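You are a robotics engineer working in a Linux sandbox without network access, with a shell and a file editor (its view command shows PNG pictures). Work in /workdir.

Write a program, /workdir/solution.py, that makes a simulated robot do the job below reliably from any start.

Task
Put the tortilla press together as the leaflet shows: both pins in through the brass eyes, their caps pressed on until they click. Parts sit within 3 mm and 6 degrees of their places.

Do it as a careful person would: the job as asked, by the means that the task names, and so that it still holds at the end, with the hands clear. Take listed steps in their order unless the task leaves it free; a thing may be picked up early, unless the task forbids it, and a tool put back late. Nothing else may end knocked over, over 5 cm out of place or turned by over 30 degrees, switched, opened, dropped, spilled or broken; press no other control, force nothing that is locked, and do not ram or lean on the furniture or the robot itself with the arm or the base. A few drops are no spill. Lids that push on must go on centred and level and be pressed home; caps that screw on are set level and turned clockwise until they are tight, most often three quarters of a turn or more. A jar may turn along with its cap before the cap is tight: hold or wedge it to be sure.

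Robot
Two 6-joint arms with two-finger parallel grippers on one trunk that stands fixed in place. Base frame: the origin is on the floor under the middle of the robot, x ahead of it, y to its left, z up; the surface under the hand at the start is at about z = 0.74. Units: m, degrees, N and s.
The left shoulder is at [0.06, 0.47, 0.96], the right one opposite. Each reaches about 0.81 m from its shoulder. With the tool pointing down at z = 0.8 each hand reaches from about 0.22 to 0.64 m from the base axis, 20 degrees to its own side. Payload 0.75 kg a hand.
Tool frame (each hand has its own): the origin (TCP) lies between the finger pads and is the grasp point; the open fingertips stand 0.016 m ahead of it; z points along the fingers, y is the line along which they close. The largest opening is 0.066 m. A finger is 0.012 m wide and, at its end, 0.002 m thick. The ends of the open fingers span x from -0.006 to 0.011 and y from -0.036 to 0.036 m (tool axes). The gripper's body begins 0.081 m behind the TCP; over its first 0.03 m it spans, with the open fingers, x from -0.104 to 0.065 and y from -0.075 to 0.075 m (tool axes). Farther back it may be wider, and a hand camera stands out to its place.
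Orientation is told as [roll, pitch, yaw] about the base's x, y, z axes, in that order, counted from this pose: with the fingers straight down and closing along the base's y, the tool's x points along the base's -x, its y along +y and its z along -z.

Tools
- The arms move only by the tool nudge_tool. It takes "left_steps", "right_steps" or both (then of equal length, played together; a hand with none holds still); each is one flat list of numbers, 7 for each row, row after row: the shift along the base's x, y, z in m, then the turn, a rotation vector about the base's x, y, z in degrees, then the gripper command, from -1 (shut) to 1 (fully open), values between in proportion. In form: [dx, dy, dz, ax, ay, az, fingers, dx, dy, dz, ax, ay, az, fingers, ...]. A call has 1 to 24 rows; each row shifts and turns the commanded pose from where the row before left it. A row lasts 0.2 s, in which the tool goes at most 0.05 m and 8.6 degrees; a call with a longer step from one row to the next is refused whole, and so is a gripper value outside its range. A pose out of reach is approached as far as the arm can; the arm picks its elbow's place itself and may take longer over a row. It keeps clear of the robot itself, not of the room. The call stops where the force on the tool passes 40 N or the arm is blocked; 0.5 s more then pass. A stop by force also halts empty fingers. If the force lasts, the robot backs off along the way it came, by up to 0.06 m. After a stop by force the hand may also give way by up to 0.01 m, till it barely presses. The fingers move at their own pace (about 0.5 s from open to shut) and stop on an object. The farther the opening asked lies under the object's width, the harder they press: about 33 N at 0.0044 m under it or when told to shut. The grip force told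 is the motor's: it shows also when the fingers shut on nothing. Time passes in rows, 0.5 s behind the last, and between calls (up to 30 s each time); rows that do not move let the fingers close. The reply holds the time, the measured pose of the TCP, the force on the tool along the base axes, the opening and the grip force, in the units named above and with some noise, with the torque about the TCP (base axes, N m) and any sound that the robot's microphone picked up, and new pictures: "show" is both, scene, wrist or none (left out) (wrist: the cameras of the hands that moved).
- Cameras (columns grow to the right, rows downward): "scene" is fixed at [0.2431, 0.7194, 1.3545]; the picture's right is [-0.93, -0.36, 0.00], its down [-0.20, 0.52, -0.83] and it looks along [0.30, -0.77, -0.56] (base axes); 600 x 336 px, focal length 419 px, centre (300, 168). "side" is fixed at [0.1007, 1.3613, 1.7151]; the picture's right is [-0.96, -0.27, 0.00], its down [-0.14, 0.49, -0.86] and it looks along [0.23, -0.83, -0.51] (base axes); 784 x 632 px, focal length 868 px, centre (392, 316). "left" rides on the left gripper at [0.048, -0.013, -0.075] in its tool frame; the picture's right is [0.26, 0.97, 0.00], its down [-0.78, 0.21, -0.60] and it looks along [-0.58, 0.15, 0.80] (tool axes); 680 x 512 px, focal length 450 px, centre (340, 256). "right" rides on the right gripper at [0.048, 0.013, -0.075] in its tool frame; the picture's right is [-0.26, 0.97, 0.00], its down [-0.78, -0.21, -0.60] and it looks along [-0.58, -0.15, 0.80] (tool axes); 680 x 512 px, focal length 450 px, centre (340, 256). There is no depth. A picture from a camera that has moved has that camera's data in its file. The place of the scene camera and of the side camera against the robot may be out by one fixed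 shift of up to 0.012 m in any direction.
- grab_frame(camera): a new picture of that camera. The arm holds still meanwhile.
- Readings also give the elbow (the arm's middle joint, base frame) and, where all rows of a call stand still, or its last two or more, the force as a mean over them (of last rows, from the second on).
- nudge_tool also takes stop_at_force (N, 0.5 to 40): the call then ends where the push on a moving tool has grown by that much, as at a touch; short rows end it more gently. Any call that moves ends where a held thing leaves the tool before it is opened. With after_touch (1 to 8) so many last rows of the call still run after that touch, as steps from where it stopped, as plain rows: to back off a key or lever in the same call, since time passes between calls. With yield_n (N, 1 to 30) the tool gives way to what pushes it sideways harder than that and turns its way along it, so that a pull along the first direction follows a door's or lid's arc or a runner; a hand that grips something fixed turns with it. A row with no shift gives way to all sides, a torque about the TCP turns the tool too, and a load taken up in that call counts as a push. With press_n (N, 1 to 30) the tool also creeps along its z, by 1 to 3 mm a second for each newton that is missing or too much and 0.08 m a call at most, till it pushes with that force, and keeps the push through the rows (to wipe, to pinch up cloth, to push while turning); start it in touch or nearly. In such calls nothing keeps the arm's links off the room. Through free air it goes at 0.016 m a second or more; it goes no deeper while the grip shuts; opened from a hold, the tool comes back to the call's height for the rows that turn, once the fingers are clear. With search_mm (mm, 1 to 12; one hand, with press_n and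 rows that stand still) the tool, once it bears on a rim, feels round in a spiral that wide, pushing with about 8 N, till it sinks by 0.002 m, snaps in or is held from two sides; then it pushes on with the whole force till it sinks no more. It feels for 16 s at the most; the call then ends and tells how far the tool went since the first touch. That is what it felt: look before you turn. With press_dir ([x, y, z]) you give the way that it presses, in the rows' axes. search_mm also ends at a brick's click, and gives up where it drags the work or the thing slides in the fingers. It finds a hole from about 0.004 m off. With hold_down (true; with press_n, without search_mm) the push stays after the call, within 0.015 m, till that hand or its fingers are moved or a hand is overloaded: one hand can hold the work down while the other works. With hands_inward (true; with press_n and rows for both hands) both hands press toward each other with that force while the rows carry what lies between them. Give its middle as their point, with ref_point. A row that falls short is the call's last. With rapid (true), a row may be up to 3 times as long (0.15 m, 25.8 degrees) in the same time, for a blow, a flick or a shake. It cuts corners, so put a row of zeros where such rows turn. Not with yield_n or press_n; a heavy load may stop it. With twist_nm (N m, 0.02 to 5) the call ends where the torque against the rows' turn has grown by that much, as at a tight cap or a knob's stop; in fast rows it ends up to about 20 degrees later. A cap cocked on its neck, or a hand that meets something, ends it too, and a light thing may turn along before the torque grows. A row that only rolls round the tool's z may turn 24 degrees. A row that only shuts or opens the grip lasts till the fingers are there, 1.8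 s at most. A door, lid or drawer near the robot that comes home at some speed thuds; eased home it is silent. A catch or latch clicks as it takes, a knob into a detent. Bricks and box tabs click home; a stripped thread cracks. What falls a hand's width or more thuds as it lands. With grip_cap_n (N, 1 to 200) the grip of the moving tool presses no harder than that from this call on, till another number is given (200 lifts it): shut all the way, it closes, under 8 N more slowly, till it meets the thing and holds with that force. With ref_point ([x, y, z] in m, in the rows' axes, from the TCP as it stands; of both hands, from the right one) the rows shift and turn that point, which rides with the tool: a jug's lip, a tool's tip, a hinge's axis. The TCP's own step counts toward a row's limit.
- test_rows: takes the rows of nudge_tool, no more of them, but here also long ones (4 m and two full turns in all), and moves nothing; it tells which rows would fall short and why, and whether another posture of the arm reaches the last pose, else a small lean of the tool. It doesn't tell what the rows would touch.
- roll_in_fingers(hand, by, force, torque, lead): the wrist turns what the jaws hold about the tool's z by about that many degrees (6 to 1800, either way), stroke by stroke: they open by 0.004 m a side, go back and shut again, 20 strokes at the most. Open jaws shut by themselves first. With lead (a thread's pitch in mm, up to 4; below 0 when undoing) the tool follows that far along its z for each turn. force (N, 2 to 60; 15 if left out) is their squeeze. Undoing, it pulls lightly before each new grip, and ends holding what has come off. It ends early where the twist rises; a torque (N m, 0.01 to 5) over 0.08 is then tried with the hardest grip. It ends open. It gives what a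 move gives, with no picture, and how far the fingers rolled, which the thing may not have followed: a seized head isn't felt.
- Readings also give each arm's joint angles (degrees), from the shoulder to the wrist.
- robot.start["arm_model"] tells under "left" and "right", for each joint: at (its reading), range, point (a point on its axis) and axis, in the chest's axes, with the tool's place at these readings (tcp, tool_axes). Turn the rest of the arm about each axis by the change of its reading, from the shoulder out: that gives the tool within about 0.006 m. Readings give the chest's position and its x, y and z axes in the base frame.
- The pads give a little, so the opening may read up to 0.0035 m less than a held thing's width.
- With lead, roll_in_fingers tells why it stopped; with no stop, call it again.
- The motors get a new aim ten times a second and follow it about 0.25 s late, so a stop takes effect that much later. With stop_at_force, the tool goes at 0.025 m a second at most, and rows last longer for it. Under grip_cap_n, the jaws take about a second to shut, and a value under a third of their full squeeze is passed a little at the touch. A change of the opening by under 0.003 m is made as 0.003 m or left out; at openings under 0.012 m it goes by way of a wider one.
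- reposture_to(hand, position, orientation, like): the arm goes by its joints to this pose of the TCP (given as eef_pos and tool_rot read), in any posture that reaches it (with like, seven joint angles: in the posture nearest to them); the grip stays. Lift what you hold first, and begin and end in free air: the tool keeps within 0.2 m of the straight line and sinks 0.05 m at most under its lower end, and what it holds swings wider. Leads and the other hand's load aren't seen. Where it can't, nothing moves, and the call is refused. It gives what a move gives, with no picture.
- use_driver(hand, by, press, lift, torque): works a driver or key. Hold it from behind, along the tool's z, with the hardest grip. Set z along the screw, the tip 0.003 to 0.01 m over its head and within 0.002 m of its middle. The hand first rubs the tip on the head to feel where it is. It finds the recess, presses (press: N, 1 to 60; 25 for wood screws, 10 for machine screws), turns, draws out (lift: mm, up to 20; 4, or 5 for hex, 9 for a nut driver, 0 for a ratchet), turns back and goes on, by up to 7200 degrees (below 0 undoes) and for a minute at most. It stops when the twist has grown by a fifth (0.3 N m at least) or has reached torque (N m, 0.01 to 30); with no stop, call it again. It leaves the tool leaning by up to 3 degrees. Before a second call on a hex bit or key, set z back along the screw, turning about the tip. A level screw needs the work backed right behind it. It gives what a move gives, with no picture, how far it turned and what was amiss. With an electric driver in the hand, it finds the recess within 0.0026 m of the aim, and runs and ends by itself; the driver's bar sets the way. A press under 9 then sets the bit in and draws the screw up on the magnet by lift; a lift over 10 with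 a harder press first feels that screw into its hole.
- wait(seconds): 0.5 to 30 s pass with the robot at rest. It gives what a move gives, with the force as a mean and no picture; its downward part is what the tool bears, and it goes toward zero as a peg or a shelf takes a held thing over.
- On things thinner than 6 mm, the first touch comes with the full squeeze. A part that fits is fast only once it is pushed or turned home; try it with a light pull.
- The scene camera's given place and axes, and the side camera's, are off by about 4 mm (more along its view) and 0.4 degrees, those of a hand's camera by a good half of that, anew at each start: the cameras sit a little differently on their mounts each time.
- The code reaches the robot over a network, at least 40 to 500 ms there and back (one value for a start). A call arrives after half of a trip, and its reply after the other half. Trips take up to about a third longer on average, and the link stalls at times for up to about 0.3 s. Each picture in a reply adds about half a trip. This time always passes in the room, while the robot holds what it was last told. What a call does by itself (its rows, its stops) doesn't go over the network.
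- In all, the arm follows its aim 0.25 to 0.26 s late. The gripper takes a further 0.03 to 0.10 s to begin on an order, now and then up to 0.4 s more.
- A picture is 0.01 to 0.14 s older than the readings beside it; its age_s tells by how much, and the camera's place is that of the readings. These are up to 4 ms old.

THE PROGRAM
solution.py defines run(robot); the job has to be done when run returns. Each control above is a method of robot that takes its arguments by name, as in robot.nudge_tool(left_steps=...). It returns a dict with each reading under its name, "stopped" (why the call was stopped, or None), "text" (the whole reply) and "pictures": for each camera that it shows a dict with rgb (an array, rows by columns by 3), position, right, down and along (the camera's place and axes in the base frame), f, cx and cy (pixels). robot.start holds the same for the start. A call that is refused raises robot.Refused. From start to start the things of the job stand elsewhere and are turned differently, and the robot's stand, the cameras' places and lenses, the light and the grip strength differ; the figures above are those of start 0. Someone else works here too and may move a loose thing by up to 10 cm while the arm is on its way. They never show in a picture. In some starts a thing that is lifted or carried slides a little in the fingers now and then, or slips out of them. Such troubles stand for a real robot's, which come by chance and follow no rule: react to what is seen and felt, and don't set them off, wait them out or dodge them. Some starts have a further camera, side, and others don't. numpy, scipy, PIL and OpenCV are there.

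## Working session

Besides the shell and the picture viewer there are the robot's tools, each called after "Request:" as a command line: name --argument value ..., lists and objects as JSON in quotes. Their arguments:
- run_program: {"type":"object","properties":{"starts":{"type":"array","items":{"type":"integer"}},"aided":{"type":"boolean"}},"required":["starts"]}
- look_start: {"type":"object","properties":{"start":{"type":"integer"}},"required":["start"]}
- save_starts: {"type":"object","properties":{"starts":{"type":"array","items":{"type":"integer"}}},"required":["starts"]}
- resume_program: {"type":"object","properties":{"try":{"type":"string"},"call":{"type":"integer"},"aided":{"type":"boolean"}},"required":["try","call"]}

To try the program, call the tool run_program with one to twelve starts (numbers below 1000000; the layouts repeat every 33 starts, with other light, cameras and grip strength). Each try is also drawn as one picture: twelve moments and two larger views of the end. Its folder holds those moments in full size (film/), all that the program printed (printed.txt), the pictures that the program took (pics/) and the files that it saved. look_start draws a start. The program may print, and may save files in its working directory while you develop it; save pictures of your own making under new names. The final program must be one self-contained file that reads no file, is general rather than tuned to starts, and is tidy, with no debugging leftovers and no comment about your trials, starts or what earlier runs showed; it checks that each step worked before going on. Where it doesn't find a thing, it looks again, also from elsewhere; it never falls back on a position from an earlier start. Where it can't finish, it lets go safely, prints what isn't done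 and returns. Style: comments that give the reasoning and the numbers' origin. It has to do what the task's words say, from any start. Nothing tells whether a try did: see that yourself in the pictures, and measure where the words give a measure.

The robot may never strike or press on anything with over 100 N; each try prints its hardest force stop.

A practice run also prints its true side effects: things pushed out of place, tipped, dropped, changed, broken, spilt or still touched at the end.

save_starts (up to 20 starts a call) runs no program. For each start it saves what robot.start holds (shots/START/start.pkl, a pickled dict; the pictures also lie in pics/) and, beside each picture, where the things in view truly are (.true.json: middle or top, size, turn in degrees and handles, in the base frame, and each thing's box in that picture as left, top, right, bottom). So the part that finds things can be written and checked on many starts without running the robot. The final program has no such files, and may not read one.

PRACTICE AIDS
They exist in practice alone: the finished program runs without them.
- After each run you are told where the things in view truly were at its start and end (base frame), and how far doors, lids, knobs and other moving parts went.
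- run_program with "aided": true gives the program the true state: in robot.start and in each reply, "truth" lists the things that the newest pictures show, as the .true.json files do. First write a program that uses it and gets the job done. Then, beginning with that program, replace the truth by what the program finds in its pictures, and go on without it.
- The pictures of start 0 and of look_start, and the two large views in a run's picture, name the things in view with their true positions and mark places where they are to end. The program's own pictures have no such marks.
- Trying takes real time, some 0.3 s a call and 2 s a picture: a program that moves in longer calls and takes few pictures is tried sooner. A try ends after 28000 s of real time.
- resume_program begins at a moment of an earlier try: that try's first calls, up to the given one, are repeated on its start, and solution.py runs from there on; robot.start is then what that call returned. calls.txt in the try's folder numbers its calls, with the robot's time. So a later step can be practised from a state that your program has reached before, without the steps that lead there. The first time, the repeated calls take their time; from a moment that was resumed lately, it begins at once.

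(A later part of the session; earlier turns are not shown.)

```bash
cd /workdir && cat src/30_vision.py
```

```text
# ------------------------------------------------------------------------------------ vision

# With r, g, b as logarithms counted from the grey board's, the ranges of brightness r, yellowness
# g - b and redness (r - g) - (g - b) / 3. Shade is yellowish here, and leaves that redness alone.
COLOURS = [
    (WOOD, (-0.7, 1.2), (0.22, 0.85), (0.05, 0.15)), (WALNUT, (-1.6, 0.15), (0.05, 0.9), (0.11, 0.36)),
    (RED, (-1.4, 1.2), (-0.2, 0.7), (0.42, 3.0)), (BRASS, (-1.2, 1.2), (0.72, 4.0), (-0.8, 0.06)),
    (STEEL, (-1.2, 1.2), (-0.1, 0.45), (-0.04, 0.1)), (GREY, (-1.1, 0.3), (-0.05, 0.2), (-0.025, 0.035)),
    (PAPER, (-0.3, 1.2), (0.0, 0.25), (-0.02, 0.05)), (HOLE, (-4.0, -1.0), (-1.0, 3.0), (-1.0, 2.0)),
    (ROBOT, (-4.0, -0.5), (-0.2, 0.5), (-0.08, 0.16)),
    # Where a face mirrors the lamp it is paler, and in deep shade it is darker still.
    (RED, (0.35, 1.2), (0.0, 0.3), (0.22, 3.0)), (BRASS, (0.55, 1.2), (0.2, 4.0), (-0.8, -0.04)),
    (WALNUT, (-0.4, 0.15), (0.02, 0.15), (0.08, 0.2)), (WOOD, (-1.3, -0.7), (0.6, 1.0), (0.08, 0.18)),
]
# Brass also mirrors the lamp, the board or the wood, and then looks much like them.
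MIRRORED = [(BRASS, (0.5, 1.2), (-0.2, 0.3), (-0.3, 0.0)), (BRASS, (-1.1, 0.3), (0.35, 0.8), (-0.2, 0.055)),
            (BRASS, (-1.4, 0.3), (0.9, 4.0), (0.0, 0.2))]
COLOUR_SLACK = (0.3, 0.1, 0.04)
BOARD_RGB = np.log([126.0, 119.0, 105.0])


class Picture:
    """One picture, with the measures that fitting needs. Points are told in the camera's frame."""

    def __init__(self, camera, data):
        self.camera = camera
        self.f = data["f"]
        self.middle = np.array([data["cx"], data["cy"]]) - 0.5
        self.rgb = cv2.GaussianBlur(np.asarray(data["rgb"], np.float32), (0, 0), 0.7)
        self.size = np.array(self.rgb.shape[1::-1])
        self.tone = np.log(self.rgb + 20)
        self.logs = np.log(self.rgb + 6)

    def likeness(self):
        """For each colour and pixel, from 0 to 1, whether the pixel could be of that colour."""
        r, g, b = cv2.split(self.logs - self.camera.grey.astype(np.float32))
        measures = r, g - b, (r - g) - (g - b) / 3
        maps = np.zeros((UNKNOWN + 1,) + r.shape, np.float32)
        maps[UNKNOWN] = 1
        for entry in COLOURS + MIRRORED:
            colour, *ranges = entry
            inside = [np.clip(1 + np.minimum(value - low, high - value) / slack, 0, 1)
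                      for value, (low, high), slack in zip(measures, ranges, COLOUR_SLACK)]
            maps[colour] = np.maximum(maps[colour], np.prod(inside, 0) * (0.75 if entry in MIRRORED else 1))
        return maps

    def for_search(self, bodies):
        """A copy in which the colours that these bodies explain say nothing for or against another thing."""
        rest = copy.copy(self)
        rest.likeness = self.likeness.copy()
        # Steel has the board's colour; what tells it apart is that it is nowhere even.
        slope = np.hypot(*np.gradient(cv2.GaussianBlur(self.tone[..., 1], (0, 0), 1.2)))
        rest.likeness[STEEL] *= np.clip(cv2.dilate(slope, np.ones((5, 5))) / 0.035, 0, 1)
        for solids, T in bodies:
            for solid in solids:
                corners = apply(T, [*solid.a, *solid.b])
                if solid.colour != GREY and corners[:, 2].min() > 5:
                    hull = cv2.convexHull(self.project(corners).round().astype(np.int32))
                    for colour in (solid.colour, GREY):
                        cv2.fillConvexPoly(rest.likeness[colour], hull, 0.35)
                        cv2.polylines(rest.likeness[colour], [hull], True, 0.35, 4)
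        return rest

    def like(self, colour, pixels):
        x, y = (np.clip(pixels[..., i] + 0.5, 0, self.size[i] - 1).astype(np.int32) for i in (0, 1))
        return self.likeness[colour, y, x]

    def project(self, points):
        return self.middle + self.f * points[..., :2] / np.maximum(points[..., 2:], 1.0)

    def rays(self, pixels):
        return unit(np.c_[(pixels - self.middle) / self.f, np.ones(len(pixels))])

    def holds(self, pixels, margin=3):
        x, y = pixels[..., 0], pixels[..., 1]
        return (x >= margin) & (y >= margin) & (x < self.size[0] - margin) & (y < self.size[1] - margin)


def read(image, pixels):
    """An image's values at a two-dimensional array of fractional pixels."""
    return cv2.remap(image, pixels.astype(np.float32), None, cv2.INTER_LINEAR, borderMode=cv2.BORDER_REPLICATE)


class Outline:
    """Points along those edges of a model that should show in a picture, about 5 px apart."""

    def __init__(self, picture, solids, T, others, spacing=5.0):
        self.picture = picture
        edges = np.vstack([solid.edges for solid in solids])
        eye = inverse(T)[:3, 3]
        view = eye - edges[:, :3]
        front1, front2 = (view * edges[:, 6:9]).sum(1) > 0, (view * edges[:, 9:12]).sum(1) > 0
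        start, end = apply(T, edges[:, :3]), apply(T, edges[:, 3:6])
        a, b = picture.project(start), picture.project(end)
        shown = np.where(edges[:, 13] > 0, front1 ^ front2, front1 | front2)
        shown &= (np.minimum(start[:, 2], end[:, 2]) > 15) & (picture.holds(a) | picture.holds(b))
        counts = np.where(shown, np.ceil(length(b - a) / spacing), 0).astype(int)
        row = np.repeat(np.arange(len(edges)), counts)
        share = (np.arange(len(row)) - (np.cumsum(counts) - counts)[row] + 0.5) / counts[row]
        edges, crease = edges[row], (front1 & front2)[row]
        points = edges[:, :3] + share[:, None] * (edges[:, 3:6] - edges[:, :3])
        along = unit((b - a)[row])
        across = np.c_[-along[:, 1], along[:, 0]]
        seen = apply(T, points)
        pixels = picture.project(seen)

        # What lies on the edge and just beside it tells whether it is hidden, or only a seam.
        sides = np.vstack([pixels + k * across for k in (-1.5, 0, 1.5)])
        distance, colour, normal = (v.reshape(3, len(row), *v.shape[1:])
                                    for v in cast([(solids, T)] + others, picture.rays(sides)))
        alike = colour[0] == colour[2]
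        keep = picture.holds(pixels) & (distance[1] > length(seen) - 0.6)
        keep &= ~(alike & (((normal[0] * normal[2]).sum(1) > 0.8) | (colour[0] == UNKNOWN)))
        if solids[0].colour != ROBOT:
            # The robot's model is rough: stay well clear of it.
            robot = [body for body in others if body[0][0].colour == ROBOT]
            around = np.vstack([pixels + 5 * step for step in (across, -across, along, -along)])
            keep &= cast(robot, picture.rays(around))[0].reshape(4, len(row)).min(0) > length(seen) + 3

        # A rounded edge shows where the line of sight grazes it, or else in the middle of its arc.
        n1, n2, sight = edges[:, 6:9], edges[:, 9:12], eye - points
        grazed = unit(n1 * abs((sight * n2).sum(1))[:, None] + n2 * abs((sight * n1).sum(1))[:, None])
        points = points + edges[:, 12:13] * (np.where(crease[:, None], unit(n1 + n2), grazed) - n1 - n2)
        trust = np.where(crease & (edges[:, 12] > 0.8), 0.15, np.where(alike, 0.4, 1.0))
        if solids[0].colour == BRASS:
            # Seen at a low angle, brass mirrors what lies beyond it, and its far edge hardly shows.
            trust *= np.clip(np.maximum((unit(sight) * n1).sum(1), (unit(sight) * n2).sum(1)) / 0.55, 0.5, 1) ** 2
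        if solids[0].colour != GREY:
            # Strong colours bleed into what is beside them.
            colour[~np.isin(colour, [solid.colour for solid in solids])] = UNKNOWN
        self.points, self.across, self.colours = points[keep], across[keep], colour[::2].T[keep]
        self.weights = (trust * length(b - a)[row] / counts[row] / spacing)[keep]
        self.own = edges[keep, 14].astype(int)

    def motion(self, T):
        """The points' pixels, and how these move with a twist of the model."""
        seen = apply(T, self.points)
        pixels = self.picture.project(seen)
        slopes = (self.picture.f * T[:2, :3] - (pixels - self.picture.middle)[..., None] * T[2, :3])
        slopes /= seen[:, 2, None, None]
        return pixels, np.concatenate([slopes, np.cross(self.points[:, None], slopes) * RAD], -1)

    def evidence(self, pixels, reach, which=slice(None)):
        """From 0 to 1, how much each place looks like its edge, by the pixels that far to either side."""
        picture, step, colours = self.picture, reach * self.across[which], self.colours[which]
        change = read(picture.tone, pixels - step) - read(picture.tone, pixels + step)
        contrast = np.einsum("ijk,ijk->ij", change, change)
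        fitting = (0.15 + 0.85 * picture.like(colours[:, 0], pixels - step)) \
            * (0.15 + 0.85 * picture.like(colours[:, 1], pixels + step))
        # Grain and noise make steps of about a tenth in tone.
        return np.where(picture.holds(pixels, 1), fitting * contrast / (contrast + 0.12 ** 2), 0.3)

    def match(self, pixels, reach):
        """How far across each point the likeliest edge lies, and the evidence for it."""
        offsets = np.arange(-np.ceil(reach) - 1.5, np.ceil(reach) + 1.6, 0.5)
        line = pixels + offsets[:, None, None] * self.across
        along = self.across[:, ::-1] * (1, -1)
        profile = sum(read(self.picture.rgb, line + k * along) for k in (-1.3, 0, 1.3))
        slope = length(profile[2:] - profile[:-2])
        before, here, after = slope[:-2], slope[1:-1], slope[2:]
        evidence = self.evidence(line[2:-2], 1.8) * ((here >= before) & (here > after))
        best = (evidence * here ** 0.25 * np.exp(-(offsets[2:-2, None] / reach) ** 2)).argmax(0), np.arange(len(pixels))
        bend = np.minimum(before - 2 * here + after, -1e-6)[best]
        return offsets[2:-2][best[0]] + np.clip(0.25 * (before - after)[best] / bend, -0.5, 0.5), evidence[best]

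    def scan(self, T, spread):
        """The best few twists on a grid over all that the covariance `spread` lets the picture show,
        the grid's step, and the spread in pixels."""
        pixels, motion = self.motion(T)
        which = np.searchsorted(np.cumsum(self.weights), (np.arange(80) + 0.5) / 80 * self.weights.sum())
        values, vectors = np.linalg.eigh(spread)
        root = vectors * np.sqrt(np.maximum(values, 0))
        moves = np.einsum("ij,ijk->ik", self.across[which], motion[which]) @ root
        _, sizes, modes = np.linalg.svd(moves / np.sqrt(len(which)), full_matrices=False)
        step = 3.0
        while np.prod(2 * np.round(3 * sizes / step) + 1) > 20000:
            step *= 1.15
        counts = np.round(3 * sizes / step)
        trials = grid(*(np.arange(-n, n + 1) for n in counts))
        sigmas = trials * step / np.maximum(sizes, 1e-6)
        trials, sigmas = trials[length(sigmas) < 3.8], sigmas[length(sigmas) < 3.8]
        twists = sigmas @ modes @ root.T
        moved = pixels[which] + (twists @ motion[which].reshape(-1, 6).T).reshape(len(twists), -1, 2)
        scores = self.evidence(moved, 0.5 + 0.6 * step, which).mean(1) - 0.004 * length(sigmas) ** 2
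        found, least = [], 0.85 * scores.max()
        while len(found) < 3 and scores.max() >= least:
            found.append(twists[scores.argmax()])
            scores[length(trials - trials[scores.argmax()]) < 2.3] = -1
        return found, step, sizes[0]


class Fit:
    """The pose in the camera's frame at which a model best matches a picture.

    The prior is the pose T with the covariance `spread` of a twist in the model's own frame; the
    first, coarse search goes over `search` if that is given. The outline's `size` in points tells
    how much of the model is in view, and `quality` how well it matches, from 0 to 1. `weakest` tells
    the same of the edges of its worst colour, and `leeway` how many pixels the search had.
    """

    def __init__(self, picture, solids, T, spread, others, search=None):
        self.picture, self.solids, self.prior, self.others = picture, solids, T, others
        self.firmness = np.linalg.inv(spread + 1e-6 * np.eye(6))
        outline = Outline(picture, solids, T, others)
        self.pose, self.size, self.quality, self.leeway = T, outline.weights.sum(), 0.0, 0.0
        if self.size < 3:
            return
        self.centre = np.average(outline.points, 0, outline.weights)
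        self.extent = 2 + np.average(length(outline.points - self.centre), 0, outline.weights)
        twists, step, self.leeway = outline.scan(T, spread if search is None else search)
        tries = [self.refine(outline, T @ twist_pose(twist), (1.6 * step, step, 3)) for twist in twists]
        T = max(tries, key=lambda found: found[1].sum())[0]
        for reaches in ((4, 3, 2), (2, 1.5)):
            outline = Outline(picture, solids, T, others)
            if outline.weights.sum() < 3:
                return
            T, support, self.information, self.pull = self.refine(outline, T, reaches)
        self.pose, self.size = T, outline.weights.sum()
        self.quality = support.sum() / self.size * self.agreement()
        shares = np.bincount(outline.own, outline.weights)
        self.weakest = (np.bincount(outline.own, support)[shares > self.size / 5] / shares[shares > self.size / 5]).min()

    def refine(self, outline, T, reaches):
        """Gauss-Newton steps toward the edges found within ever smaller reaches (px)."""
        for reach in reaches:
            pixels, motion = outline.motion(T)
            rows = np.einsum("ij,ijk->ik", outline.across, motion)
            offsets, evidence = outline.match(pixels, reach)
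            # From close by, what the model is off by outweighs the picture's own error.
            coarse = np.hypot(1, 0.25 * self.picture.f / apply(T, outline.points)[:, 2])
            rows, offsets = rows / coarse[:, None], offsets / coarse
            done, step = twist_of(inverse(self.prior) @ T), np.zeros(6)
            for scale in (reach, reach / 2, reach / 3):
                # An edge is found to about 0.6 px; one far from the rest counts for less.
                weights = outline.weights * evidence / (1 + ((offsets - rows @ step) / scale) ** 2) / 0.6 ** 2
                information = rows.T @ (rows * weights[:, None])
                pull = rows.T @ (weights * offsets) + information @ done
                step = np.linalg.solve(information + self.firmness, pull) - done
            T = T @ twist_pose(step)
        support = outline.weights * evidence * np.exp(-((offsets - rows @ step) / 1.6) ** 2)
        return T, support, information, pull

    def open_to_view(self, points):
        return (cast(self.others, unit(points))[0] > length(points) - 6) & self.picture.holds(self.picture.project(points))

    def share_in_view(self):
        """How much of the model's least visible colour is in the picture and not behind something else."""
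        return min(self.open_to_view(apply(self.pose, skin_of([s for s in self.solids if s.colour == colour]))).mean()
                   for colour in {solid.colour for solid in self.solids if not solid.mark})

    def holes(self, T):
        """How far the picture speaks for (above 0) or against holes about where the model at pose T has them."""
        total = 0.0
        for solid in self.solids:
            centre, spokes = apply(T, solid.centre), (solid.b - solid.centre) @ T[:3, :3].T
            facing = -unit(centre) @ T[:3, :3] @ solid.normals[-1]
            if solid.colour == HOLE and facing > max(0.25, 0.5 * centre[2] / self.picture.f) \
                    and self.open_to_view(centre + 1.2 * spokes).mean() > 0.8:
                spots = centre + np.multiply.outer((0.15, 0.5, 0.85), spokes[::2]).reshape(-1, 1, 3)
                inside, around = (read(self.picture.logs, self.picture.project(spots + k * spokes))[..., 0] for k in (0.35, 1.4))
                # A plain face is even to within 0.1; a hole is darker than nearly all around it by 0.3 or more.
                total += np.clip((np.percentile(around, 20, 1) - inside.mean(1)).max() - 0.2, -0.2, 0.3)
        return total

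    def agreement(self):
        """How well the colours inside the outline suit the model; a small patch counts for more than its area."""
        picture, main = self.picture, self.solids[0].colour
        corners = picture.project(apply(self.pose, np.vstack([[*s.a, *s.b] for s in self.solids])))
        low, high = np.clip([corners.min(0) - 10, corners.max(0) + 10], 0, picture.size - 1)
        pixels = grid(*np.linspace(low, high, 44).T)
        rays = picture.rays(pixels)
        distance, colour, _ = cast([(self.solids, self.pose)], rays)
        nearest, beside, _ = cast(self.others, rays)
        shown = distance < nearest
        if not shown.any():
            return 0.0
        weights = (np.bincount(colour[shown])[colour[shown]] + 10) ** -0.5
        suited = np.average(picture.like(colour[shown], pixels[shown]), weights=weights)
        if main == GREY:
            suited = min(1.0, 1.25 * suited)        # parts that are not yet found cover some of the board
        if main in (RED, BRASS):
            # Where the colour goes on beyond the outline, this is a piece of something else.
            reach = 1 + 2 * np.ceil(3 * 44 / np.maximum(high - low, 20)).astype(int)
            explained = shown | (beside == main) | (beside == ROBOT)
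            explained = cv2.dilate(explained.reshape(44, 44).astype(np.uint8), np.ones(reach))
            suited /= 1 + 3 * (picture.like(main, pixels[explained.ravel() == 0]) > 0.9).sum() / shown.sum()
        return suited


@functools.lru_cache(maxsize=None)
def top_view(kind, rest):
    """Points on a resting thing that show from above, by colour; under UNKNOWN, a low and a high ring around it."""
    skin = apply(RESTS[kind][rest], skin_of(MODELS[kind]))
    low, high = skin.min(0)[:2], skin.max(0)[:2]
    eye = np.array([0, 0, 1e5])
    rays = unit(grid(*np.linspace(low + 3, high - 3, 31).T, [0]) - eye)
    distance, colour, _ = cast([(MODELS[kind], shift(*-eye) @ RESTS[kind][rest])], rays)
    groups = {c: eye + rays[colour == c] * distance[colour == c, None] for c in set(colour) - {UNKNOWN, HOLE}}
    if kind in ("block", "cap"):
        groups = {c: 0.8 * skin + 0.2 * skin.mean(0) for c in groups}         # these are of one colour throughout
    groups = {c: np.random.default_rng(0).permutation(points)[:160 if c == GREY else 40] for c, points in groups.items()}
    margin = 7 + 0.02 * (high - low).min()
    rim = np.ones((7, 7), bool)
    rim[1:-1, 1:-1] = False
    heights = 0, skin[:, 2].max() * (kind in ("block", "cap"))
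    return {**groups, UNKNOWN: grid(*np.linspace(low - margin, high + margin, 7).T, heights)[rim.ravel().repeat(2)]}


def rank_by_colour(picture, kind, rest, places, count):
    """Of the places where a thing might rest, the few unlike ones where the picture has its colours."""
    groups, main = top_view(kind, rest), MODELS[kind][0].colour
    seen, scores = inverse(picture.camera.pose) @ places, np.ones(len(places))
    for colour, points in groups.items():
        for part in np.array_split(np.nonzero(scores > 0.2)[0], 1 + len(places) // 5000):
            pixels = picture.project(apply(seen[part], points))
            like = 1 - 0.8 * picture.like(main, pixels) if colour == UNKNOWN else picture.like(colour, pixels)
            like = np.where(picture.holds(pixels), like, 0.5)
            # The thing itself may hide one of the rings, or show behind the other.
            scores[part] *= (np.maximum(like[:, ::2], like[:, 1::2]) if colour == UNKNOWN else like).mean(1)
    corners = apply(places, groups[UNKNOWN][[0, -1]])
    apart = 8 + 0.1 * length(groups[UNKNOWN][0] - groups[UNKNOWN][-1])
    found, least = [], max(0.15, 0.6 * scores.max(initial=0))
    while len(found) < count and scores.max(initial=0) > least:
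        best = scores.argmax()
        found.append((scores[best], places[best] @ RESTS[kind][rest]))
        scores[length(corners - corners[best]).max(1) < apart] = 0
    return found
```

```bash
cd /workdir && cat src/40_world.py
```

```text
# ------------------------------------------------------------------------------ what is where

def links(side, q):
    """The frames of upper arm, forearm and tool at joint angles q; `side` is 1 for the right arm, else -1."""
    q = np.moveaxis(np.asarray(q, float), -1, 0)
    upper = shift(60, -470 * side, 960) @ turn("z", side * q[0]) @ turn("y", q[1])
    fore = upper @ shift(59.55, 0, 300) @ turn("y", q[2]) @ turn("z", side * q[3])
    return upper, fore, fore @ shift(z=300) @ turn("y", q[4]) @ turn("z", side * q[5]) @ shift(z=199.7)


def joints_for(side, T):
    """The joint angles that give tool pose T, with the elbow up. Out of reach, the elbow is straight."""
    wrist = T[..., :3, 3] - 199.7 * T[..., :3, 2] - (60, -470 * side, 960)
    reach, upper, crook = length(wrist), np.hypot(59.55, 300), np.arctan2(59.55, 300)
    swing = np.arctan2(wrist[..., 1], wrist[..., 0])
    bend = np.arccos(np.clip((reach ** 2 - upper ** 2 - 300 ** 2) / (600 * upper), -1, 1))
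    lean = np.arccos(wrist[..., 2] / reach) - np.arctan2(300 * np.sin(bend), upper + 300 * np.cos(bend))
    R = inverse(turn("z", swing / RAD) @ turn("y", (lean + bend) / RAD)) @ T
    return np.stack([side * swing, lean - crook, bend + crook, side * np.arctan2(R[..., 1, 2], R[..., 0, 2]),
                     np.arccos(np.clip(R[..., 2, 2], -1, 1)), side * np.arctan2(R[..., 2, 1], -R[..., 2, 0])], -1) / RAD


def spread_of(distance, angle):
    return np.repeat([distance, angle], 3).astype(float)


UPPER_ARM = [box(ROBOT, (-25, 25), (-25, 25), (0, 270)), box(ROBOT, (-25, 90), (-45, 45), (250, 330))]
FOREARM = [box(ROBOT, (-22, 22), (-25, 25), (0, 200)), box(ROBOT, (-28, 28), (-55, 55), (190, 320))]


class Linkage:
    """Where an arm's tool is, going by its joints. Each joint's zero and the arm's foot are a little off."""

    def __init__(self, world, side):
        self.world, self.side = world, side
        self.joints, self.errors = np.zeros(6), np.zeros(9)
        self.rows = world.enlist(self, (1.2, 1.0, 1.2, 3.2, 3.0, 3.2, 6, 6, 6))

    def links(self, q):
        return [shift(*self.errors[6:]) @ T for T in links(self.side, q + self.errors[:6])]

    def joints_for(self, T):
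        return joints_for(self.side, shift(*-self.errors[6:]) @ T) - self.errors[:6]

    def set(self, joints):
        self.joints = joints
        self.upper, self.fore, self.pose = self.links(joints)

    def jacobian(self):
        """The tool's twist, in its own frame, for a degree of each joint."""
        moved = inverse(self.pose) @ self.links(self.joints + 1e-3 * np.eye(6))[2]
        return np.c_[moved[:, :3, 3], moved[:, (2, 0, 1), (1, 2, 0)] / RAD].T / 1e-3

    def slopes(self):
        J = np.zeros((6, len(self.world.covariance)))
        J[:, self.rows] = np.c_[self.jacobian(), np.r_[self.pose[:3, :3].T, np.zeros((3, 3))]]
        return J

    def correct(self, step):
        self.errors = self.errors + step
        self.set(self.joints)


class Frame:
    """A pose that is being estimated: `local` in its parent's frame, or in the room's if it has no parent."""

    def __init__(self, world, parent, local, spread):
        self.world, self.parent, self.local = world, parent, local
        self.rows = world.enlist(self, spread)

    @property
    def pose(self):
        return self.parent.pose @ self.local if self.parent else self.local

    def slopes(self):
        """How the pose's twist depends on the filter's errors."""
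        J = np.eye(len(self.world.covariance))[self.rows]
        return J + adjoint(inverse(self.local)) @ self.parent.slopes() if self.parent else J

    def seen_from(self, other):
        """The pose in another frame, with its slopes."""
        if other is None:
            return self.pose, self.slopes()
        T = inverse(other.pose) @ self.pose
        return T, self.slopes() - adjoint(inverse(T)) @ other.slopes()

    def doubt(self, other, point=(0, 0, 0)):
        """The covariance of one of this frame's points against another frame, in the room's axes."""
        H = self.pose[:3, :3] @ adjoint(shift(*-np.array(point)))[:3] @ self.seen_from(other)[1]
        return H @ self.world.covariance @ H.T

    def correct(self, step):
        self.local = self.local @ twist_pose(step)

    def loosen(self, spread, frame=np.eye(4)):
        """Allows for an unseen motion, whose spread is told in a frame within this one."""
        A = adjoint(frame) * spread
        self.world.covariance[self.rows, self.rows] += A @ A.T

    def attach(self, parent):
        self.local, H = self.seen_from(parent)
        self.parent = parent
        self.world.recast(self.rows, H)

    def restart(self, parent, local, spread, frame=np.eye(4)):
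        self.parent, self.local = parent, local
        self.world.recast(self.rows, 0)
        self.loosen(spread, frame)


class Camera(Frame):
    def __init__(self, world, name, parent, local, spread):
        super().__init__(world, parent, local, spread)
        self.name, self.grey = name, BOARD_RGB

    def balance(self, picture):
        """Takes the board's colour as this camera sees it: the commonest near-grey before the robot."""
        pixels = picture.project(apply(inverse(self.pose), grid(range(260, 680, 5), range(-450, 450, 5), [BOARD])))
        pixels = pixels[picture.holds(pixels)]
        if len(pixels):
            logs = read(picture.logs, pixels[None])[0]
            for slack in (1.0, 0.6, 0.35):
                r, g, b = (logs - self.grey).T
                near = (abs(r) < 0.25 + 0.15 * slack) & (abs(r - g) < 0.12 * slack) & (abs(g - b) < 0.09 * slack)
                if near.sum() > 200:
                    self.grey = np.median(logs[near], 0)


class Thing(Frame):
    def __init__(self, world, kind):
        super().__init__(world, None, shift(), np.zeros(6))
        self.kind, self.solids = kind, MODELS[kind]
        self.skin = skin_of(self.solids)
        self.middle = (self.skin.min(0) + self.skin.max(0)) / 2
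        self.small = kind in ("block", "pin", "cap")
        self.known = self.fallen = False
        self.fits = []
        self.votes = np.zeros(len(LOOKALIKES.get(kind, ())))      # the evidence for each lookalike pose

    @property
    def body(self):
        return self.solids, self.pose

    @property
    def placed(self):
        """Whether it is known, and so is any part that it sits in."""
        return self.known and (not isinstance(self.parent, Thing) or self.parent.placed)

    @property
    def loose(self):
        return self.kind in GRIPS and not self.parent

    @property
    def seen(self):
        """Whether the latest pictures showed it where it is thought to be."""
        return any(fit.quality > FAIR_FIT for fit in self.fits)

    @property
    def missed(self):
        """Whether they should have shown it, and did not."""
        return not self.seen and any(fit.size > (12 if self.small else 50) for fit in self.fits)

    @property
    def match(self):
        """The latest fits' quality, as a mean that a single bad one spoils."""
        weights = np.sqrt([fit.size + 1e-6 for fit in self.fits])
        return np.exp(np.log([max(fit.quality, 0.1) for fit in self.fits]) @ weights / weights.sum())

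    @property
    def ambiguous(self):
        return (self.votes[1:] > -0.12).any()

    def tell_ends(self, fit):
        """Changes to a lookalike pose once the holes speak for that."""
        if self.kind in LOOKALIKES and not isinstance(self.parent, Thing):
            turns = LOOKALIKES[self.kind]
            votes = self.votes + np.array([fit.holes(T) for T in fit.pose @ turns])
            best = votes.argmax() if votes.max() > votes[0] + 0.1 else 0
            self.votes = np.maximum(votes[np.arange(len(turns)) ^ best] - votes[best], -0.6)
            if best:
                self.local = self.local @ turns[best]
                self.world.recast(self.rows, adjoint(inverse(turns[best])) @ np.eye(len(self.world.covariance))[self.rows])
                self.loosen(spread_of(0.7, 0.1))

    def jolt(self, share=1.0):
        """Allows for what a knock or a slip may do to a part in its seat, in the fingers or on the table."""
        if isinstance(self.parent, Thing):
            self.loosen(share * spread_of(3, 4), shift(*self.middle))
        elif self.parent:
            self.loosen(share * np.array([7, 1, 7, 3, 12, 3]), inverse(self.local) @ shift(*PINCH))
        else:
            level = inverse(self.pose) @ shift(*apply(self.pose, self.middle))
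            self.loosen(share * np.array([7, 7, 0.3, 0.3, 0.3, 5]), level)


# Right fits mostly score 0.5 to 0.9, wrong ones under 0.3. Where a thing is expected, less will do.
FAIR_FIT, GOOD_FIT = 0.34, 0.44
LYING = np.array([60, 60, 0.5, 0.5, 0.5, 30])
LYING_ANYHOW = np.array([60, 60, 8, 8, 8, 30])


class World:
    """A Kalman filter over the errors of all the frames."""

    def __init__(self):
        self.covariance, self.members, self.arms = np.zeros((0, 0)), [], []
        # The large things come first, as their fits narrow the search for the small ones.
        self.things = [Thing(self, kind) for kind in
                       ("base", "plate", "board", "lever", "leaflet", "block", "pin", "pin", "cap", "cap")]
        self.base, self.plate, self.board, self.lever, self.leaflet, self.block = self.things[:6]
        self.pins, self.caps = self.things[6:8], self.things[8:]
        self.reserved = []                  # room in which nothing is to be set down

    def enlist(self, member, spread):
        rows = slice(len(self.covariance), len(self.covariance) + len(spread))
        self.covariance = np.pad(self.covariance, (0, len(spread)))
        self.covariance[rows, rows] = np.diag(np.square(spread))
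        self.members.append(member)
        return rows

    def recast(self, rows, H):
        F = np.eye(len(self.covariance))
        F[rows] = H
        self.covariance = F @ self.covariance @ F.T

    def bodies(self, without=()):
        return [thing.body for thing in self.things if thing.placed and thing not in without]

    def missing(self):
        return [thing for thing in self.things if not thing.known and thing is not self.leaflet]

    def lose(self, thing):
        """Forgets where a thing is. It may have come to lie anyhow."""
        thing.attach(None)
        thing.known, thing.fallen = False, thing is not self.base

    def measure(self, frame, origin, information, pull):
        """Takes in a measured twist of `frame` against `origin`, as its information and that times the twist."""
        T, H = frame.seen_from(origin)
        shared = self.covariance @ H.T
        spread = H @ shared
        damping = np.linalg.inv(np.eye(6) + information @ spread)
        wanted = T @ twist_pose(spread @ damping @ pull)
        gain = shared @ np.linalg.inv(spread + 1e-9 * np.eye(6))
        # The errors are too large for one linear step to land on the wanted pose.
        for _ in range(3):
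            step = gain @ twist_of(inverse(frame.pose) @ (origin.pose if origin else np.eye(4)) @ wanted)
            for member in self.members:
                member.correct(step[member.rows])
        H = frame.seen_from(origin)[1]
        shared = self.covariance @ H.T
        loss = shared @ np.linalg.solve(np.eye(6) + information @ H @ shared, information) @ shared.T
        self.covariance = self.covariance - (loss + loss.T) / 2

    def absorb(self, frame, fit):
        """Takes in a fit, allowing for what the model and the readings may be off by."""
        eye = inverse(fit.pose)[:3, 3]
        sight = fit.centre - eye
        # An outline a little too wide or narrow looks like a change of distance.
        depth = sight * (0.15 + 0.2 * length(sight) / fit.picture.f) / fit.extent
        noise = np.diag(spread_of(0.1 + 0.0006 * length(sight), 0.1 + 8 / fit.extent) ** 2)
        noise[:3, :3] += np.outer(depth, depth)
        A = adjoint(shift(*fit.centre))
        damping = np.linalg.inv(np.eye(6) + fit.information @ A @ noise @ A.T)
        self.measure(frame, fit.picture.camera, damping @ fit.information, damping @ fit.pull)

    def others(self, thing, camera):
        """Everything else that a camera may see, in its frame."""
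        bodies = self.bodies(without=[thing])
        for arm in self.arms:
            bodies += [(arm.fingers, arm.tool.pose)] if arm.camera is camera else arm.bodies()
        back = inverse(camera.pose)
        return [(solids, back @ T) for solids, T in bodies]

    def fit(self, picture, thing, search=None):
        T, H = thing.seen_from(picture.camera)
        spread = H @ self.covariance @ H.T + np.diag(spread_of(0.2, 0.1) ** 2)
        return Fit(picture, thing.solids, T, spread, self.others(thing, picture.camera), search)

    def track(self, thing, pictures, choosy=True):
        """Fits a thing in each picture in turn, and returns those in which it was too vague for that."""
        vague = []
        for picture in pictures:
            fit = self.fit(picture, thing)
            # A short piece of outline matches something anywhere, given enough leeway.
            if choosy and fit.size < 6 + 2.5 * fit.leeway:
                vague.append(picture)
                continue
            thing.fits = thing.fits + [fit]
            if fit.quality > FAIR_FIT:
                self.absorb(thing, fit)
                thing.tell_ends(fit)
        return vague

    def pursue(self, thing, pictures, doubted):
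        """Tracks a thing where it is expected or, if all the pictures together like that much better, a little way off."""
        start, fresh = self.snapshot(), not thing.fits
        vague = self.track(thing, pictures)
        shown, size = [fit.picture for fit in thing.fits], sum(fit.size for fit in thing.fits)
        if fresh and (size > 15 if doubted else size > 80 and thing.loose) and thing.match < 0.65:
            best, record = self.snapshot(), max(thing.match + 0.12, GOOD_FIT)
            for first in range(len(shown)):
                self.restore(start)
                thing.jolt()
                self.track(thing, shown[first:] + shown[:first], choosy=False)
                if thing.match > record and sum(fit.size for fit in thing.fits) > 0.6 * size:
                    best, record = self.snapshot(), thing.match
            self.restore(best)
        return vague

    def observe(self, pictures, things, doubted=()):
        for thing in self.things:
            thing.fits = []
            thing.loosen(spread_of(0.06, 0.02))
        tasks = {thing: pictures for thing in self.things if thing.placed and thing in things}
        # What was too vague at first gets a second turn, when the rest has shown where the camera is.
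        for _ in range(2):
            tasks = {thing: self.pursue(thing, left, thing in doubted) for thing, left in tasks.items()}

    def find_in_hand(self, thing, picture):
        """A thing that has swung far round in the fingers is looked for at a fan of angles."""
        thing.jolt()
        best = thing.local
        for thing.local in shift(*PINCH) @ turn("y", np.arange(-80, 81, 16)) @ shift(*-PINCH) @ best:
            fit = self.fit(picture, thing)
            if fit.size > 25 and fit.quality > max([GOOD_FIT] + [old.quality for old in thing.fits]):
                best, thing.fits = thing.local, [fit]
        thing.local = best
        if thing.seen:
            self.absorb(thing, thing.fits[0])

    def levels_for(self, thing):
        """The heights of the surfaces on which a thing may lie."""
        if thing in (self.board, self.leaflet):
            return [TABLE]
        if thing.fallen:
            return [BOARD, TABLE, BOARD + 22, BOARD + 42]
        if thing.small:
            return [BOARD, TABLE] + [self.plate.pose[2, 3] + 16] * self.plate.known
        return [BOARD]

    def places(self, picture, kind, rest, level, near):
        """Level frames on a grid, where the picture might show such a thing resting."""
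        if kind == "board":
            x, y, yaw = grid(range(330, 630, 12), range(-220, 221, 12), range(-105, -74, 3)).T
        elif kind == "leaflet":
            x, y, yaw = (grid(range(230, 430, 12), range(-360, 361, 15), range(-120, -59, 5))
                         + (*self.board.pose[:2, 3], 0)).T
        else:
            # Some pixel of the thing's most telling colour must show this point of it.
            colour = WALNUT if kind in ("base", "plate") else MODELS[kind][0].colour
            points = top_view(kind, rest)[colour]
            anchor = points[np.minimum(length(points - points[:, None]), 15).sum(1).argmin()]
            step, turns = (8, 60) if colour == WALNUT else (4, 48 if kind == "pin" else 16)
            if self.board.known:
                spots = apply(self.board.pose, grid(range(-470, 471, step), range(-230, 311, step), [0]))
            else:
                spots = grid(range(220, 780, step), range(-560, 561, step), [0.0])
            spots[:, 2] = level + anchor[2]
            pixels = picture.project(apply(inverse(picture.camera.pose), spots))
            spots = spots[picture.holds(pixels) & (picture.like(colour, pixels) > 0.5)]
            if near is not None:
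                spots = spots[length(spots[:, :2] - near[:2]) < 150]
            return (shift(*spots.T)[:, None] @ turn("z", np.arange(turns) * 360 / turns) @ shift(*-anchor)).reshape(-1, 4, 4)
        return shift(x, y, level) @ turn("z", yaw)

    def proposals(self, picture, thing, near):
        """Poses at which the picture's colours suit the thing, the best and most varied first."""
        found, picture = [], picture.for_search(self.others(thing, picture.camera))
        for rest, level in itertools.product(range(len(RESTS[thing.kind])), self.levels_for(thing)):
            places = self.places(picture, thing.kind, rest, level, near)
            if self.board.known and thing is not self.leaflet:
                # Something has to bear the thing, and nothing to be in its way.
                feet = apply(places @ RESTS[thing.kind][rest], [thing.middle]) * (1, 1, 0) + level * Z
                overhang = 8 + 0.4 * np.ptp(thing.skin, axis=0).max() * thing.fallen
                borne = level == TABLE or gap(feet, self.bodies(), overhang + 1) < overhang
                places = places[borne & (gap(feet + 6 * Z, self.bodies(), 1) > -3.5)]
            for rank, (score, T) in enumerate(rank_by_colour(picture, thing.kind, rest, places, 8)):
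                found.append((score * (0.9 if rest else 1) * 0.96 ** rank, T))
        return [T for _, T in sorted(found, key=lambda item: -item[0])]

    def snapshot(self):
        return self.covariance.copy(), [dict(vars(member)) for member in self.members]

    def restore(self, snapshot):
        self.covariance = snapshot[0].copy()
        for member, state in zip(self.members, snapshot[1]):
            vars(member).update(state)

    def find(self, thing, pictures, near=None):
        """Looks for a thing afresh. Of the poses that any picture suggests, takes the one they all bear out best."""
        thing.fits = []
        best = self.snapshot()
        thing.known, thing.votes = False, 0 * thing.votes
        start = self.snapshot()
        record, tried = 0.0, []
        count = (10 if thing.small or thing.fallen else 7) + (1 if near is None else 5) * len(RESTS[thing.kind])
        leeway = (25, 8, 0.5, 0.1, 0.1, 2) if thing is self.board else (5, 5, 0.5, 0.5, 0.5, 7 if thing is self.block else 4)
        for picture in pictures:
            self.restore(start)
            for T in self.proposals(picture, thing, near)[:count]:
                self.restore(start)
                level = inverse(T) @ shift(*apply(T, thing.middle))
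                thing.restart(None, T, LYING_ANYHOW if thing.fallen else LYING, level)
                A = adjoint(level) * leeway
                fit = self.fit(picture, thing, search=A @ A.T)
                marks = apply(picture.camera.pose @ fit.pose, thing.skin[::7])
                if fit.quality < GOOD_FIT or fit.weakest < 0.3 or any(length(marks - old).max() < 2.5 for old in tried):
                    continue
                # A glimpse is not enough: with its shaft out of sight, any cap would pass for a pin.
                if thing.small and fit.share_in_view() < 0.6:
                    continue
                tried.append(marks)
                self.absorb(thing, fit)
                thing.tell_ends(fit)
                thing.known, thing.fits = True, [fit]
                self.track(thing, [other for other in pictures if other is not picture], choosy=False)
                score = sum(np.sqrt(fit.size) * (fit.quality - 0.35) for fit in thing.fits if fit.size >= 3)
                if score > record:
                    record, best = score, self.snapshot()
        self.restore(best)
        for twin in self.things:
            if record > 0 and twin.kind == thing.kind and twin is not thing and twin.known and twin.loose \
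                    and length((twin.pose - thing.pose)[:3, 3]) < 19:
                self.lose(twin)
        return record > 0
```

```bash
cd /workdir && cat src/50_arm.py src/60_plan.py src/70_rig.py
```

```text
# -------------------------------------------------------------------------------------- arms

FLEX = spread_of(0.9, 0.2)              # what the joints' zeros leave unexplained of the tool's pose
# How the joints follow their commands, in degrees: what they sag, what they trail when they move, and
# what they give for each N m of load.
SAG = np.array([0, 0.9, 0.6, -0.1, 0.1, 0])
FRICTION = np.array([0.28, 0.62, 0.42, 0.1, 0.1, 0.22])
GIVE = np.array([0.7, 0.22, 0.35, 0.8, 0.42, 2.4])


def camera_pose(data):
    u, _, v = np.linalg.svd(np.c_[data["right"], data["down"], data["along"]])
    return pose(u @ v, np.multiply(data["position"], 1000))


class Arm:
    """One arm: where it is, what it holds, and how far its soft joints rest from their command."""

    def __init__(self, world, name, reply):
        self.world, self.name = world, name
        self.side = 1 if name == "right" else -1
        self.linkage = Linkage(world, self.side)
        self.tool = Frame(world, self.linkage, shift(), FLEX)
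        mount = inverse(self.tool_reading(reply)) @ camera_pose(reply["pictures"][name])
        self.camera = Camera(world, name, self.tool, mount, spread_of(2.5, 0.3))
        self.read(reply)
        self.command, self.lean, self.opening, self.held = self.joints, np.zeros(6), OPEN, None
        # A joint that has just moved rests at its command + sag - friction * its direction.
        self.lag = np.c_[SAG, FRICTION]
        self.lag_covariance = np.tile(np.diag([0.5, 0.08]) ** 2, (6, 1, 1))
        world.arms.append(self)

    def tool_reading(self, reply):
        R = Rotation.from_euler("xyz", reply[self.name + "_tool_rot"], degrees=True).as_matrix()
        return pose(R * (-1, 1, -1), np.multiply(reply[self.name + "_eef_pos"], 1000))

    def read(self, reply):
        self.width = 1000 * reply[self.name + "_gripper_width"]
        self.force = np.array(reply.get(self.name + "_mean force", reply[self.name + "_ft_force"]))
        # The tool's place is told more finely than the joints' angles are.
        joints = joints_for(self.side, self.tool_reading(reply))
        # What the links give under load changes with the posture.
        kept = np.exp(-length(joints - self.joints) / 60)
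        self.tool.local = twist_pose(kept * twist_of(self.tool.local))
        self.world.recast(self.tool.rows, kept * np.eye(len(self.world.covariance))[self.tool.rows])
        self.tool.loosen(FLEX * np.sqrt(1 - kept ** 2))
        self.linkage.set(joints)

    @property
    def joints(self):
        return self.linkage.joints

    @property
    def fingers(self):
        return fingers(round(2 * max(self.width, 0)) / 2)

    @property
    def other(self):
        return next(arm for arm in self.world.arms if arm is not self)

    def joints_for(self, T):
        return self.linkage.joints_for(T @ inverse(self.tool.local))

    def line_to(self, goals):
        """Postures along the straight way to a tool pose, or to the first of several that has such a way."""
        for goal in np.reshape(goals, (-1, 4, 4)):
            shares = np.linspace(0, 1, int(length(difference(goal, self.tool.pose)) / 15) + 2)[1:]
            way = self.joints_for(np.array([between(self.tool.pose, goal, share) for share in shares]))
            if np.isfinite(strain(way, -8)).all() and abs(np.diff([self.joints, *way], axis=0)).max() < 40:
                return way
        raise Trouble(f"the {self.name} arm cannot go straight on")

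    def bodies(self):
        return [(self.fingers + PALM, self.tool.pose), (FOREARM, self.linkage.fore), (UPPER_ARM, self.linkage.upper)]

    def see_fingers(self, picture):
        """The fingers' outline tells how the camera sits on the hand."""
        T, H = self.tool.seen_from(self.camera)
        fit = Fit(picture, self.fingers[:2], T, H @ self.world.covariance @ H.T, [])
        if fit.quality > GOOD_FIT:
            self.world.absorb(self.tool, fit)
        return fit

    def commands_for(self, path, push):
        """Commands that lead the joints along a path and build up the force `push` at the fingertips.

        A joint that need not move keeps its command.
        """
        J = (adjoint(shift(*-PINCH)) @ self.linkage.jacobian())[:3] / RAD / 1000
        leans = np.linspace(self.lean, GIVE * (push @ self.linkage.pose[:3, :3] @ J), len(path) + 1)
        commands, command, at = [], self.command - self.lean, self.joints
        self.heading = np.zeros(6)
        for q, self.lean in zip(path, leans[1:]):
            moving = abs(q - at) > 0.03
            self.heading = np.where(moving, np.sign(q - at), self.heading)
            command = np.where(moving, q - self.lag[:, 0] + self.lag[:, 1] * self.heading, command)
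            at = np.where(moving, q, at)
            commands.append(command + self.lean)
        return commands

    def learn_lag(self, before):
        """One small Kalman filter for each joint's sag and friction, fed after a move through free air."""
        travel = min(length(self.joints - before), 60)
        for j, P in enumerate(self.lag_covariance):
            P += np.diag([0.04 + 0.01 * travel, 0.01 + 0.001 * travel]) ** 2
            if self.heading[j]:
                h = np.array([1, -self.heading[j]])
                gain = P @ h / (h @ P @ h + 0.15 ** 2)
                self.lag[j] += gain * (self.joints[j] - self.command[j] - h @ self.lag[j])
                P -= np.outer(gain, h @ P)


# ---------------------------------------------------------------------------------- planning

# Inside the joints' ranges, and away from the straight elbow and wrist, where the robot's own
# inverse kinematics would not follow the joint commands.
LOWEST = np.array([-60, -60, 29, -150, 14, -168])
HIGHEST = np.array([100, 70, 160, 150, 120, 168])
GROUND = ([box(WOOD, (-500, 1500), (-1500, 1500), (TABLE - 200, TABLE))], shift())
STAND = ([box(GREY, (-500, 170), (-800, 800), (0, 845))], shift())
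# Beyond the board's ends stand things of other jobs, which have no models: the hands stay above them.
CLUTTER = [box(GREY, (side * 500, side * 1100), (-250, 500), (0, 150)) for side in (-1, 1)]


def strain(q, spare=0):
    """What speaks against a posture: 0 for an easy one, infinite for one without so many degrees to spare."""
    edge = np.minimum(q - LOWEST, HIGHEST - q)
    return np.where((edge > spare).all(-1), (np.maximum(1 - edge / 22, 0) ** 2).sum(-1), np.inf)


def obstacles(arm, without=(), other_arm=True):
    world = arm.world
    bodies = world.bodies([arm.held, *without]) + [GROUND, STAND]
    if world.board.known:
        bodies.append((CLUTTER, world.board.pose))
    if not (world.board.known and world.base.known):
        bodies.append((GROUND[0], shift(z=150)))
    if not world.leaflet.known:
        behind = world.board.pose[0, 3] + 290 if world.board.known else 680
        bodies += [(MODELS["leaflet"], shift(behind, y, TABLE) @ turn("z", -90)) for y in (-400, 0, 400)]
    return bodies + (arm.other.bodies() if other_arm else [])


def clearance(arm, q, bodies, width=None, load=True, limit=40.0):
    """How near the hand, its wrist and its load come to the bodies, for each posture."""
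    points = skin_of((arm.fingers if width is None else fingers(width)) + PALM)
    if load and arm.held:
        points = np.vstack([points, apply(arm.held.local, arm.held.skin)])
    _, fore, tool = arm.linkage.links(q)
    return gap(np.concatenate([apply(tool @ arm.tool.local, points), apply(fore, FOREARM[1].skin[::3])], -2), bodies, limit)


def travel(a, b):
    """Roughly how far the hand goes between two postures."""
    return length((b - a) * (9, 9, 7, 4, 4.5, 3))


def route(arm, goal, margin):
    """Postures to pass on the way to the goal, or None. The way leads over things."""
    bodies, start = obstacles(arm), arm.joints
    ends = clearance(arm, np.array([start, goal]), bodies)

    def above(q):
        tool = links(arm.side, q)[2]
        home = unit((60, -470 * arm.side, 0) - tool[:3, 3] * (1, 1, 0))
        lifts = np.array([(45, 0), (40, 40), (100, 15), (100, 100), (180, 60), (200, 170)]) @ np.array([Z, home])
        return [q, q + (0, -13, 5, 0, 0, 0), *joints_for(arm.side, shift(*lifts.T) @ tool)]

    @functools.lru_cache(maxsize=None)
    def is_free(a, b):
        a, b = np.array(a), np.array(b)
        q = np.linspace(a, b, int(travel(a, b) / 18) + 2)
        # The margin may shrink only toward an end that is itself close to something.
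        need = np.minimum(ends[0] + travel(start, q) * margin / 220, ends[1] + travel(goal, q) * margin / 220) - 2
        inside = (b > np.minimum(LOWEST, start) - 3).all() and (b < np.maximum(HIGHEST, start) + 1).all()
        return inside and (clearance(arm, q, bodies) >= np.minimum(need, margin)).all()

    ways = [[start, a, b, goal] for a in above(start) for b in above(goal)]
    detours = np.random.default_rng(0).normal((0, -25, 20, 0, 0, 0), (18, 15, 20, 25, 25, 40), (len(ways), 6))
    ways += [[start, a, (a + b) / 2 + detour, b, goal] for (_, a, b, _), detour in zip(ways, detours)]
    for way in sorted(ways, key=lambda way: travel(np.array(way[:-1]), np.array(way[1:])).sum()):
        if all(is_free(tuple(a), tuple(b)) for a, b in zip(way, way[1:])):
            return way[1:]
    return None


def viewpoints(arm, points, distances, facing, subject):
    """Postures from which the hand's camera sees the points from one of the sides `facing`, the best
    first, and what speaks against the best."""
    rng, count = np.random.default_rng(1), 6000
    target = points.mean(0)
    swing = np.arctan2(target[1] + 470 * arm.side, target[0] - 60) / RAD
    tool = (turn("z", swing) @ turn("y", rng.uniform(95, 200, count)) @ turn("x", rng.uniform(-50, 50, count))
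            @ turn("z", rng.uniform(-160, 160, count)))
    # The fingers fill the picture's lower corners, so the target goes above its middle.
    sight = unit(np.c_[rng.uniform(-0.25, 0.25, count), rng.uniform(-0.3, -0.1, count), np.ones(count)])
    camera = tool @ arm.camera.local
    away = -np.einsum("nij,nj->ni", camera[:, :3, :3], sight)
    distance = rng.uniform(*distances, count)
    tool[:, :3, 3] = target + away * distance[:, None] - camera[:, :3, 3]
    q, askew = arm.joints_for(tool), angle_between(away, np.reshape(facing, (-1, 1, 3))).min(0) / 55
    cost = np.where(askew < 1, 2 * askew ** 2 + strain(q) + travel(arm.joints, q) / 2000 + distance / distances[1], np.inf)
    order, best = np.argsort(cost)[:np.isfinite(cost).sum()], np.zeros(0, int)
    while len(order) and len(best) < 50:
        some, order = order[:200], order[200:]
        best = np.r_[best, some[clearance(arm, q[some], obstacles(arm)) > 30]][:50]
    scene = arm.world.bodies([subject]) + arm.other.bodies()
    for i in best:
        back = inverse(tool[i] @ arm.camera.local)
        seen = apply(back, points)
        own = [(fingers(OPEN)[:2], tool[i])]
        shown = cast([(solids, back @ T) for solids, T in scene + own], unit(seen))[0] > length(seen) - 3
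        shown &= (abs(seen[:, :2]) < (0.72, 0.53) * seen[:, 2:]).all(1)
        cost[i] += 5 * (1 - shown.mean())
    return q[best[np.argsort(cost[best])]], cost[best].min(initial=np.inf)


# ------------------------------------------------------------------------------------ moving

class Trouble(Exception):
    """A step did not go as planned."""


PARKED = np.array([5.0, -28, 112, 0, 85, 0])
NO_PUSH = np.zeros(3)


class Rig:
    """Moves the arms along joint paths, making up for their sag and friction."""

    def __init__(self, robot):
        self.robot, self.world = robot, World()
        self.arms = [Arm(self.world, name, robot.start) for name in ("left", "right")]
        self.clicked = False
        for arm in self.arms:
            self.recommand(arm)
        self.follow({arm: [arm.joints + (0, -10, 4, 0, 0, 0), PARKED] for arm in self.arms})

    def take(self, reply):
        self.clicked |= any(sound in reply["text"].partition("heard:")[2] for sound in ("snap", "click"))
        for arm in self.arms:
            arm.read(reply)

    def recommand(self, arm):
        """The robot does not tell its commanded pose, so at the start and after a stop it is given a known one."""
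        arm.command, arm.lean = arm.joints - arm.lag[:, 0], np.zeros(6)
        T = links(arm.side, arm.command)[2]
        angles = Rotation.from_matrix(T[:3, :3] * (-1, 1, -1)).as_euler("xyz", degrees=True)
        try:
            self.take(self.robot.reposture_to(hand=arm.name, position=list(T[:3, 3] / 1000), orientation=list(angles)))
        except self.robot.Refused:
            arm.lag_covariance[:, 0, 0] += 1

    def send(self, commands):
        """Plays each arm's joint commands, a row for each or as many as the limits of a row demand."""
        rows = {}
        for arm, path in commands.items():
            rows[arm] = [arm.command]
            for command in path:
                step = difference(*links(arm.side, [command, rows[arm][-1]])[2])
                pieces = int(max(length(step[:3]) / 47, length(step[3:]) / 8.1)) + 1
                rows[arm] += list(np.linspace(rows[arm][-1], command, pieces + 1)[1:])
        count = max(map(len, rows.values())) + 1        # two rows at rest give the force as a mean
        for first in range(0, count, 24):
            steps = {}
            for arm, path in rows.items():
                part = [path[min(i, len(path) - 1)] for i in range(first, min(first + 24, count) + 1)]
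                tools, arm.command = links(arm.side, part)[2], part[-1]
                steps[arm.name + "_steps"] = [float(value) for a, b in zip(tools, tools[1:]) for value in
                                              (*difference(b, a) * spread_of(0.001, 1), 2 * arm.opening / OPEN - 1)]
            reply = self.robot.nudge_tool(**steps)
            self.take(reply)
            if reply["stopped"] or "out of reach" in reply["text"]:
                for arm in commands:
                    self.recommand(arm)
                raise Trouble(reply["stopped"] or "a pose was out of reach")

    def follow(self, ways, pace=40.0, pushes=None):
        """Leads arms through their postures, about `pace` mm to a row.

        Arms that may touch something are given `pushes`, the forces they are to press with. What they
        then lag is the work's doing, so nothing is learnt from it.
        """
        commands, before = {}, {arm: arm.joints for arm in ways}
        for arm, way in ways.items():
            corners = [arm.joints, *way]
            path = np.vstack([np.linspace(a, b, int(travel(a, b) / 15) + 2) for a, b in zip(corners, corners[1:])])
            tools = links(arm.side, path)[2]
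            moves = np.array([difference(b, a) for a, b in zip(tools, tools[1:])])
            rows = np.r_[0, np.cumsum(np.maximum(length(moves[:, :3]) / pace, length(moves[:, 3:]) / min(pace / 4, 7)))]
            # The first and last rows are short ones, so that nothing is jerked.
            shares = np.cumsum([0.4, *np.ones(int(rows[-1] + 0.2)), 0.4])
            wanted = np.array([np.interp(shares / shares[-1] * rows[-1], rows, angles) for angles in path.T]).T
            commands[arm] = arm.commands_for(wanted, pushes[arm] if pushes else NO_PUSH)
        self.send(commands)
        if not pushes:
            for arm in ways:
                arm.learn_lag(before[arm])

    def go(self, arm, postures):
        """Takes the arm through free air to the first of the postures that it can get to."""
        for margin, goal in itertools.product((36, 20, 8), postures[:4]):
            way = route(arm, goal, margin)
            if way is not None:
                return self.follow({arm: way}, 24 if arm.held else 40)
        raise Trouble(f"the {arm.name} arm has no free way")

    def slide(self, arm, goal, pace=10.0, push=None):
        self.follow({arm: arm.line_to(goal)}, pace, None if push is None else {arm: push})

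    def settle(self, arm, goal, tolerance, point=PINCH, along=Z):
        """Goes to a pose, again and again until a point of the hand is close enough, above all across `along`."""
        for _ in range(7):
            self.slide(arm, goal, 6)
            miss = apply(goal, point) - apply(arm.tool.pose, point)
            if length(miss - 0.5 * along * (miss @ along)) < tolerance:
                break

    def creep(self, arm, start, direction, distance, limit, step=2.5):
        """Advances from the pose `start` in short steps, pushing harder where it sticks, up to the limit in N.

        Returns how far it got.
        """
        gone, push = (arm.tool.pose - start)[:3, 3] @ direction, 0.0
        for _ in range(int(2 * distance / step) + 16):
            self.slide(arm, shift(*direction * min(gone + step, distance + 1)) @ start, 2, direction * push)
            gained = (arm.tool.pose - start)[:3, 3] @ direction - gone
            gone += gained
            if gone > distance - 0.5 or (gained < 0.4 and push == limit):
                break
            # Sideways the arm yields 3 mm to the newton, so a push that moves it is changed only gently.
            push = np.clip(push + (1 + 0.4 * push if gained < 0.4 else 0.3 * (0.8 * step - gained)), 0, limit)
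        self.world.base.jolt(0.08)
        return gone

    def squeeze(self, arm, brace, direction):
        """Presses two hands toward each other, harder and harder, and tells whether something clicked."""
        self.clicked = False
        for force in range(3, 31, 3):
            try:
                self.follow({arm: [arm.joints], brace: [brace.joints]}, 2, {arm: force * direction, brace: -force * direction})
            except Trouble:
                break
            if self.clicked:
                break
        self.relax(arm, brace)
        return self.clicked

    def relax(self, *arms):
        """Takes all push off the arms, so that they do not spring when the fingers open."""
        for arm in arms:
            arm.lean = np.zeros(6)
        self.send({arm: np.linspace(arm.command, arm.joints - arm.lag[:, 0], 5)[1:] for arm in arms})

    def grip(self, arm, opening):
        arm.opening = min(opening, OPEN)
        self.send({arm: [arm.command] * 3})
```

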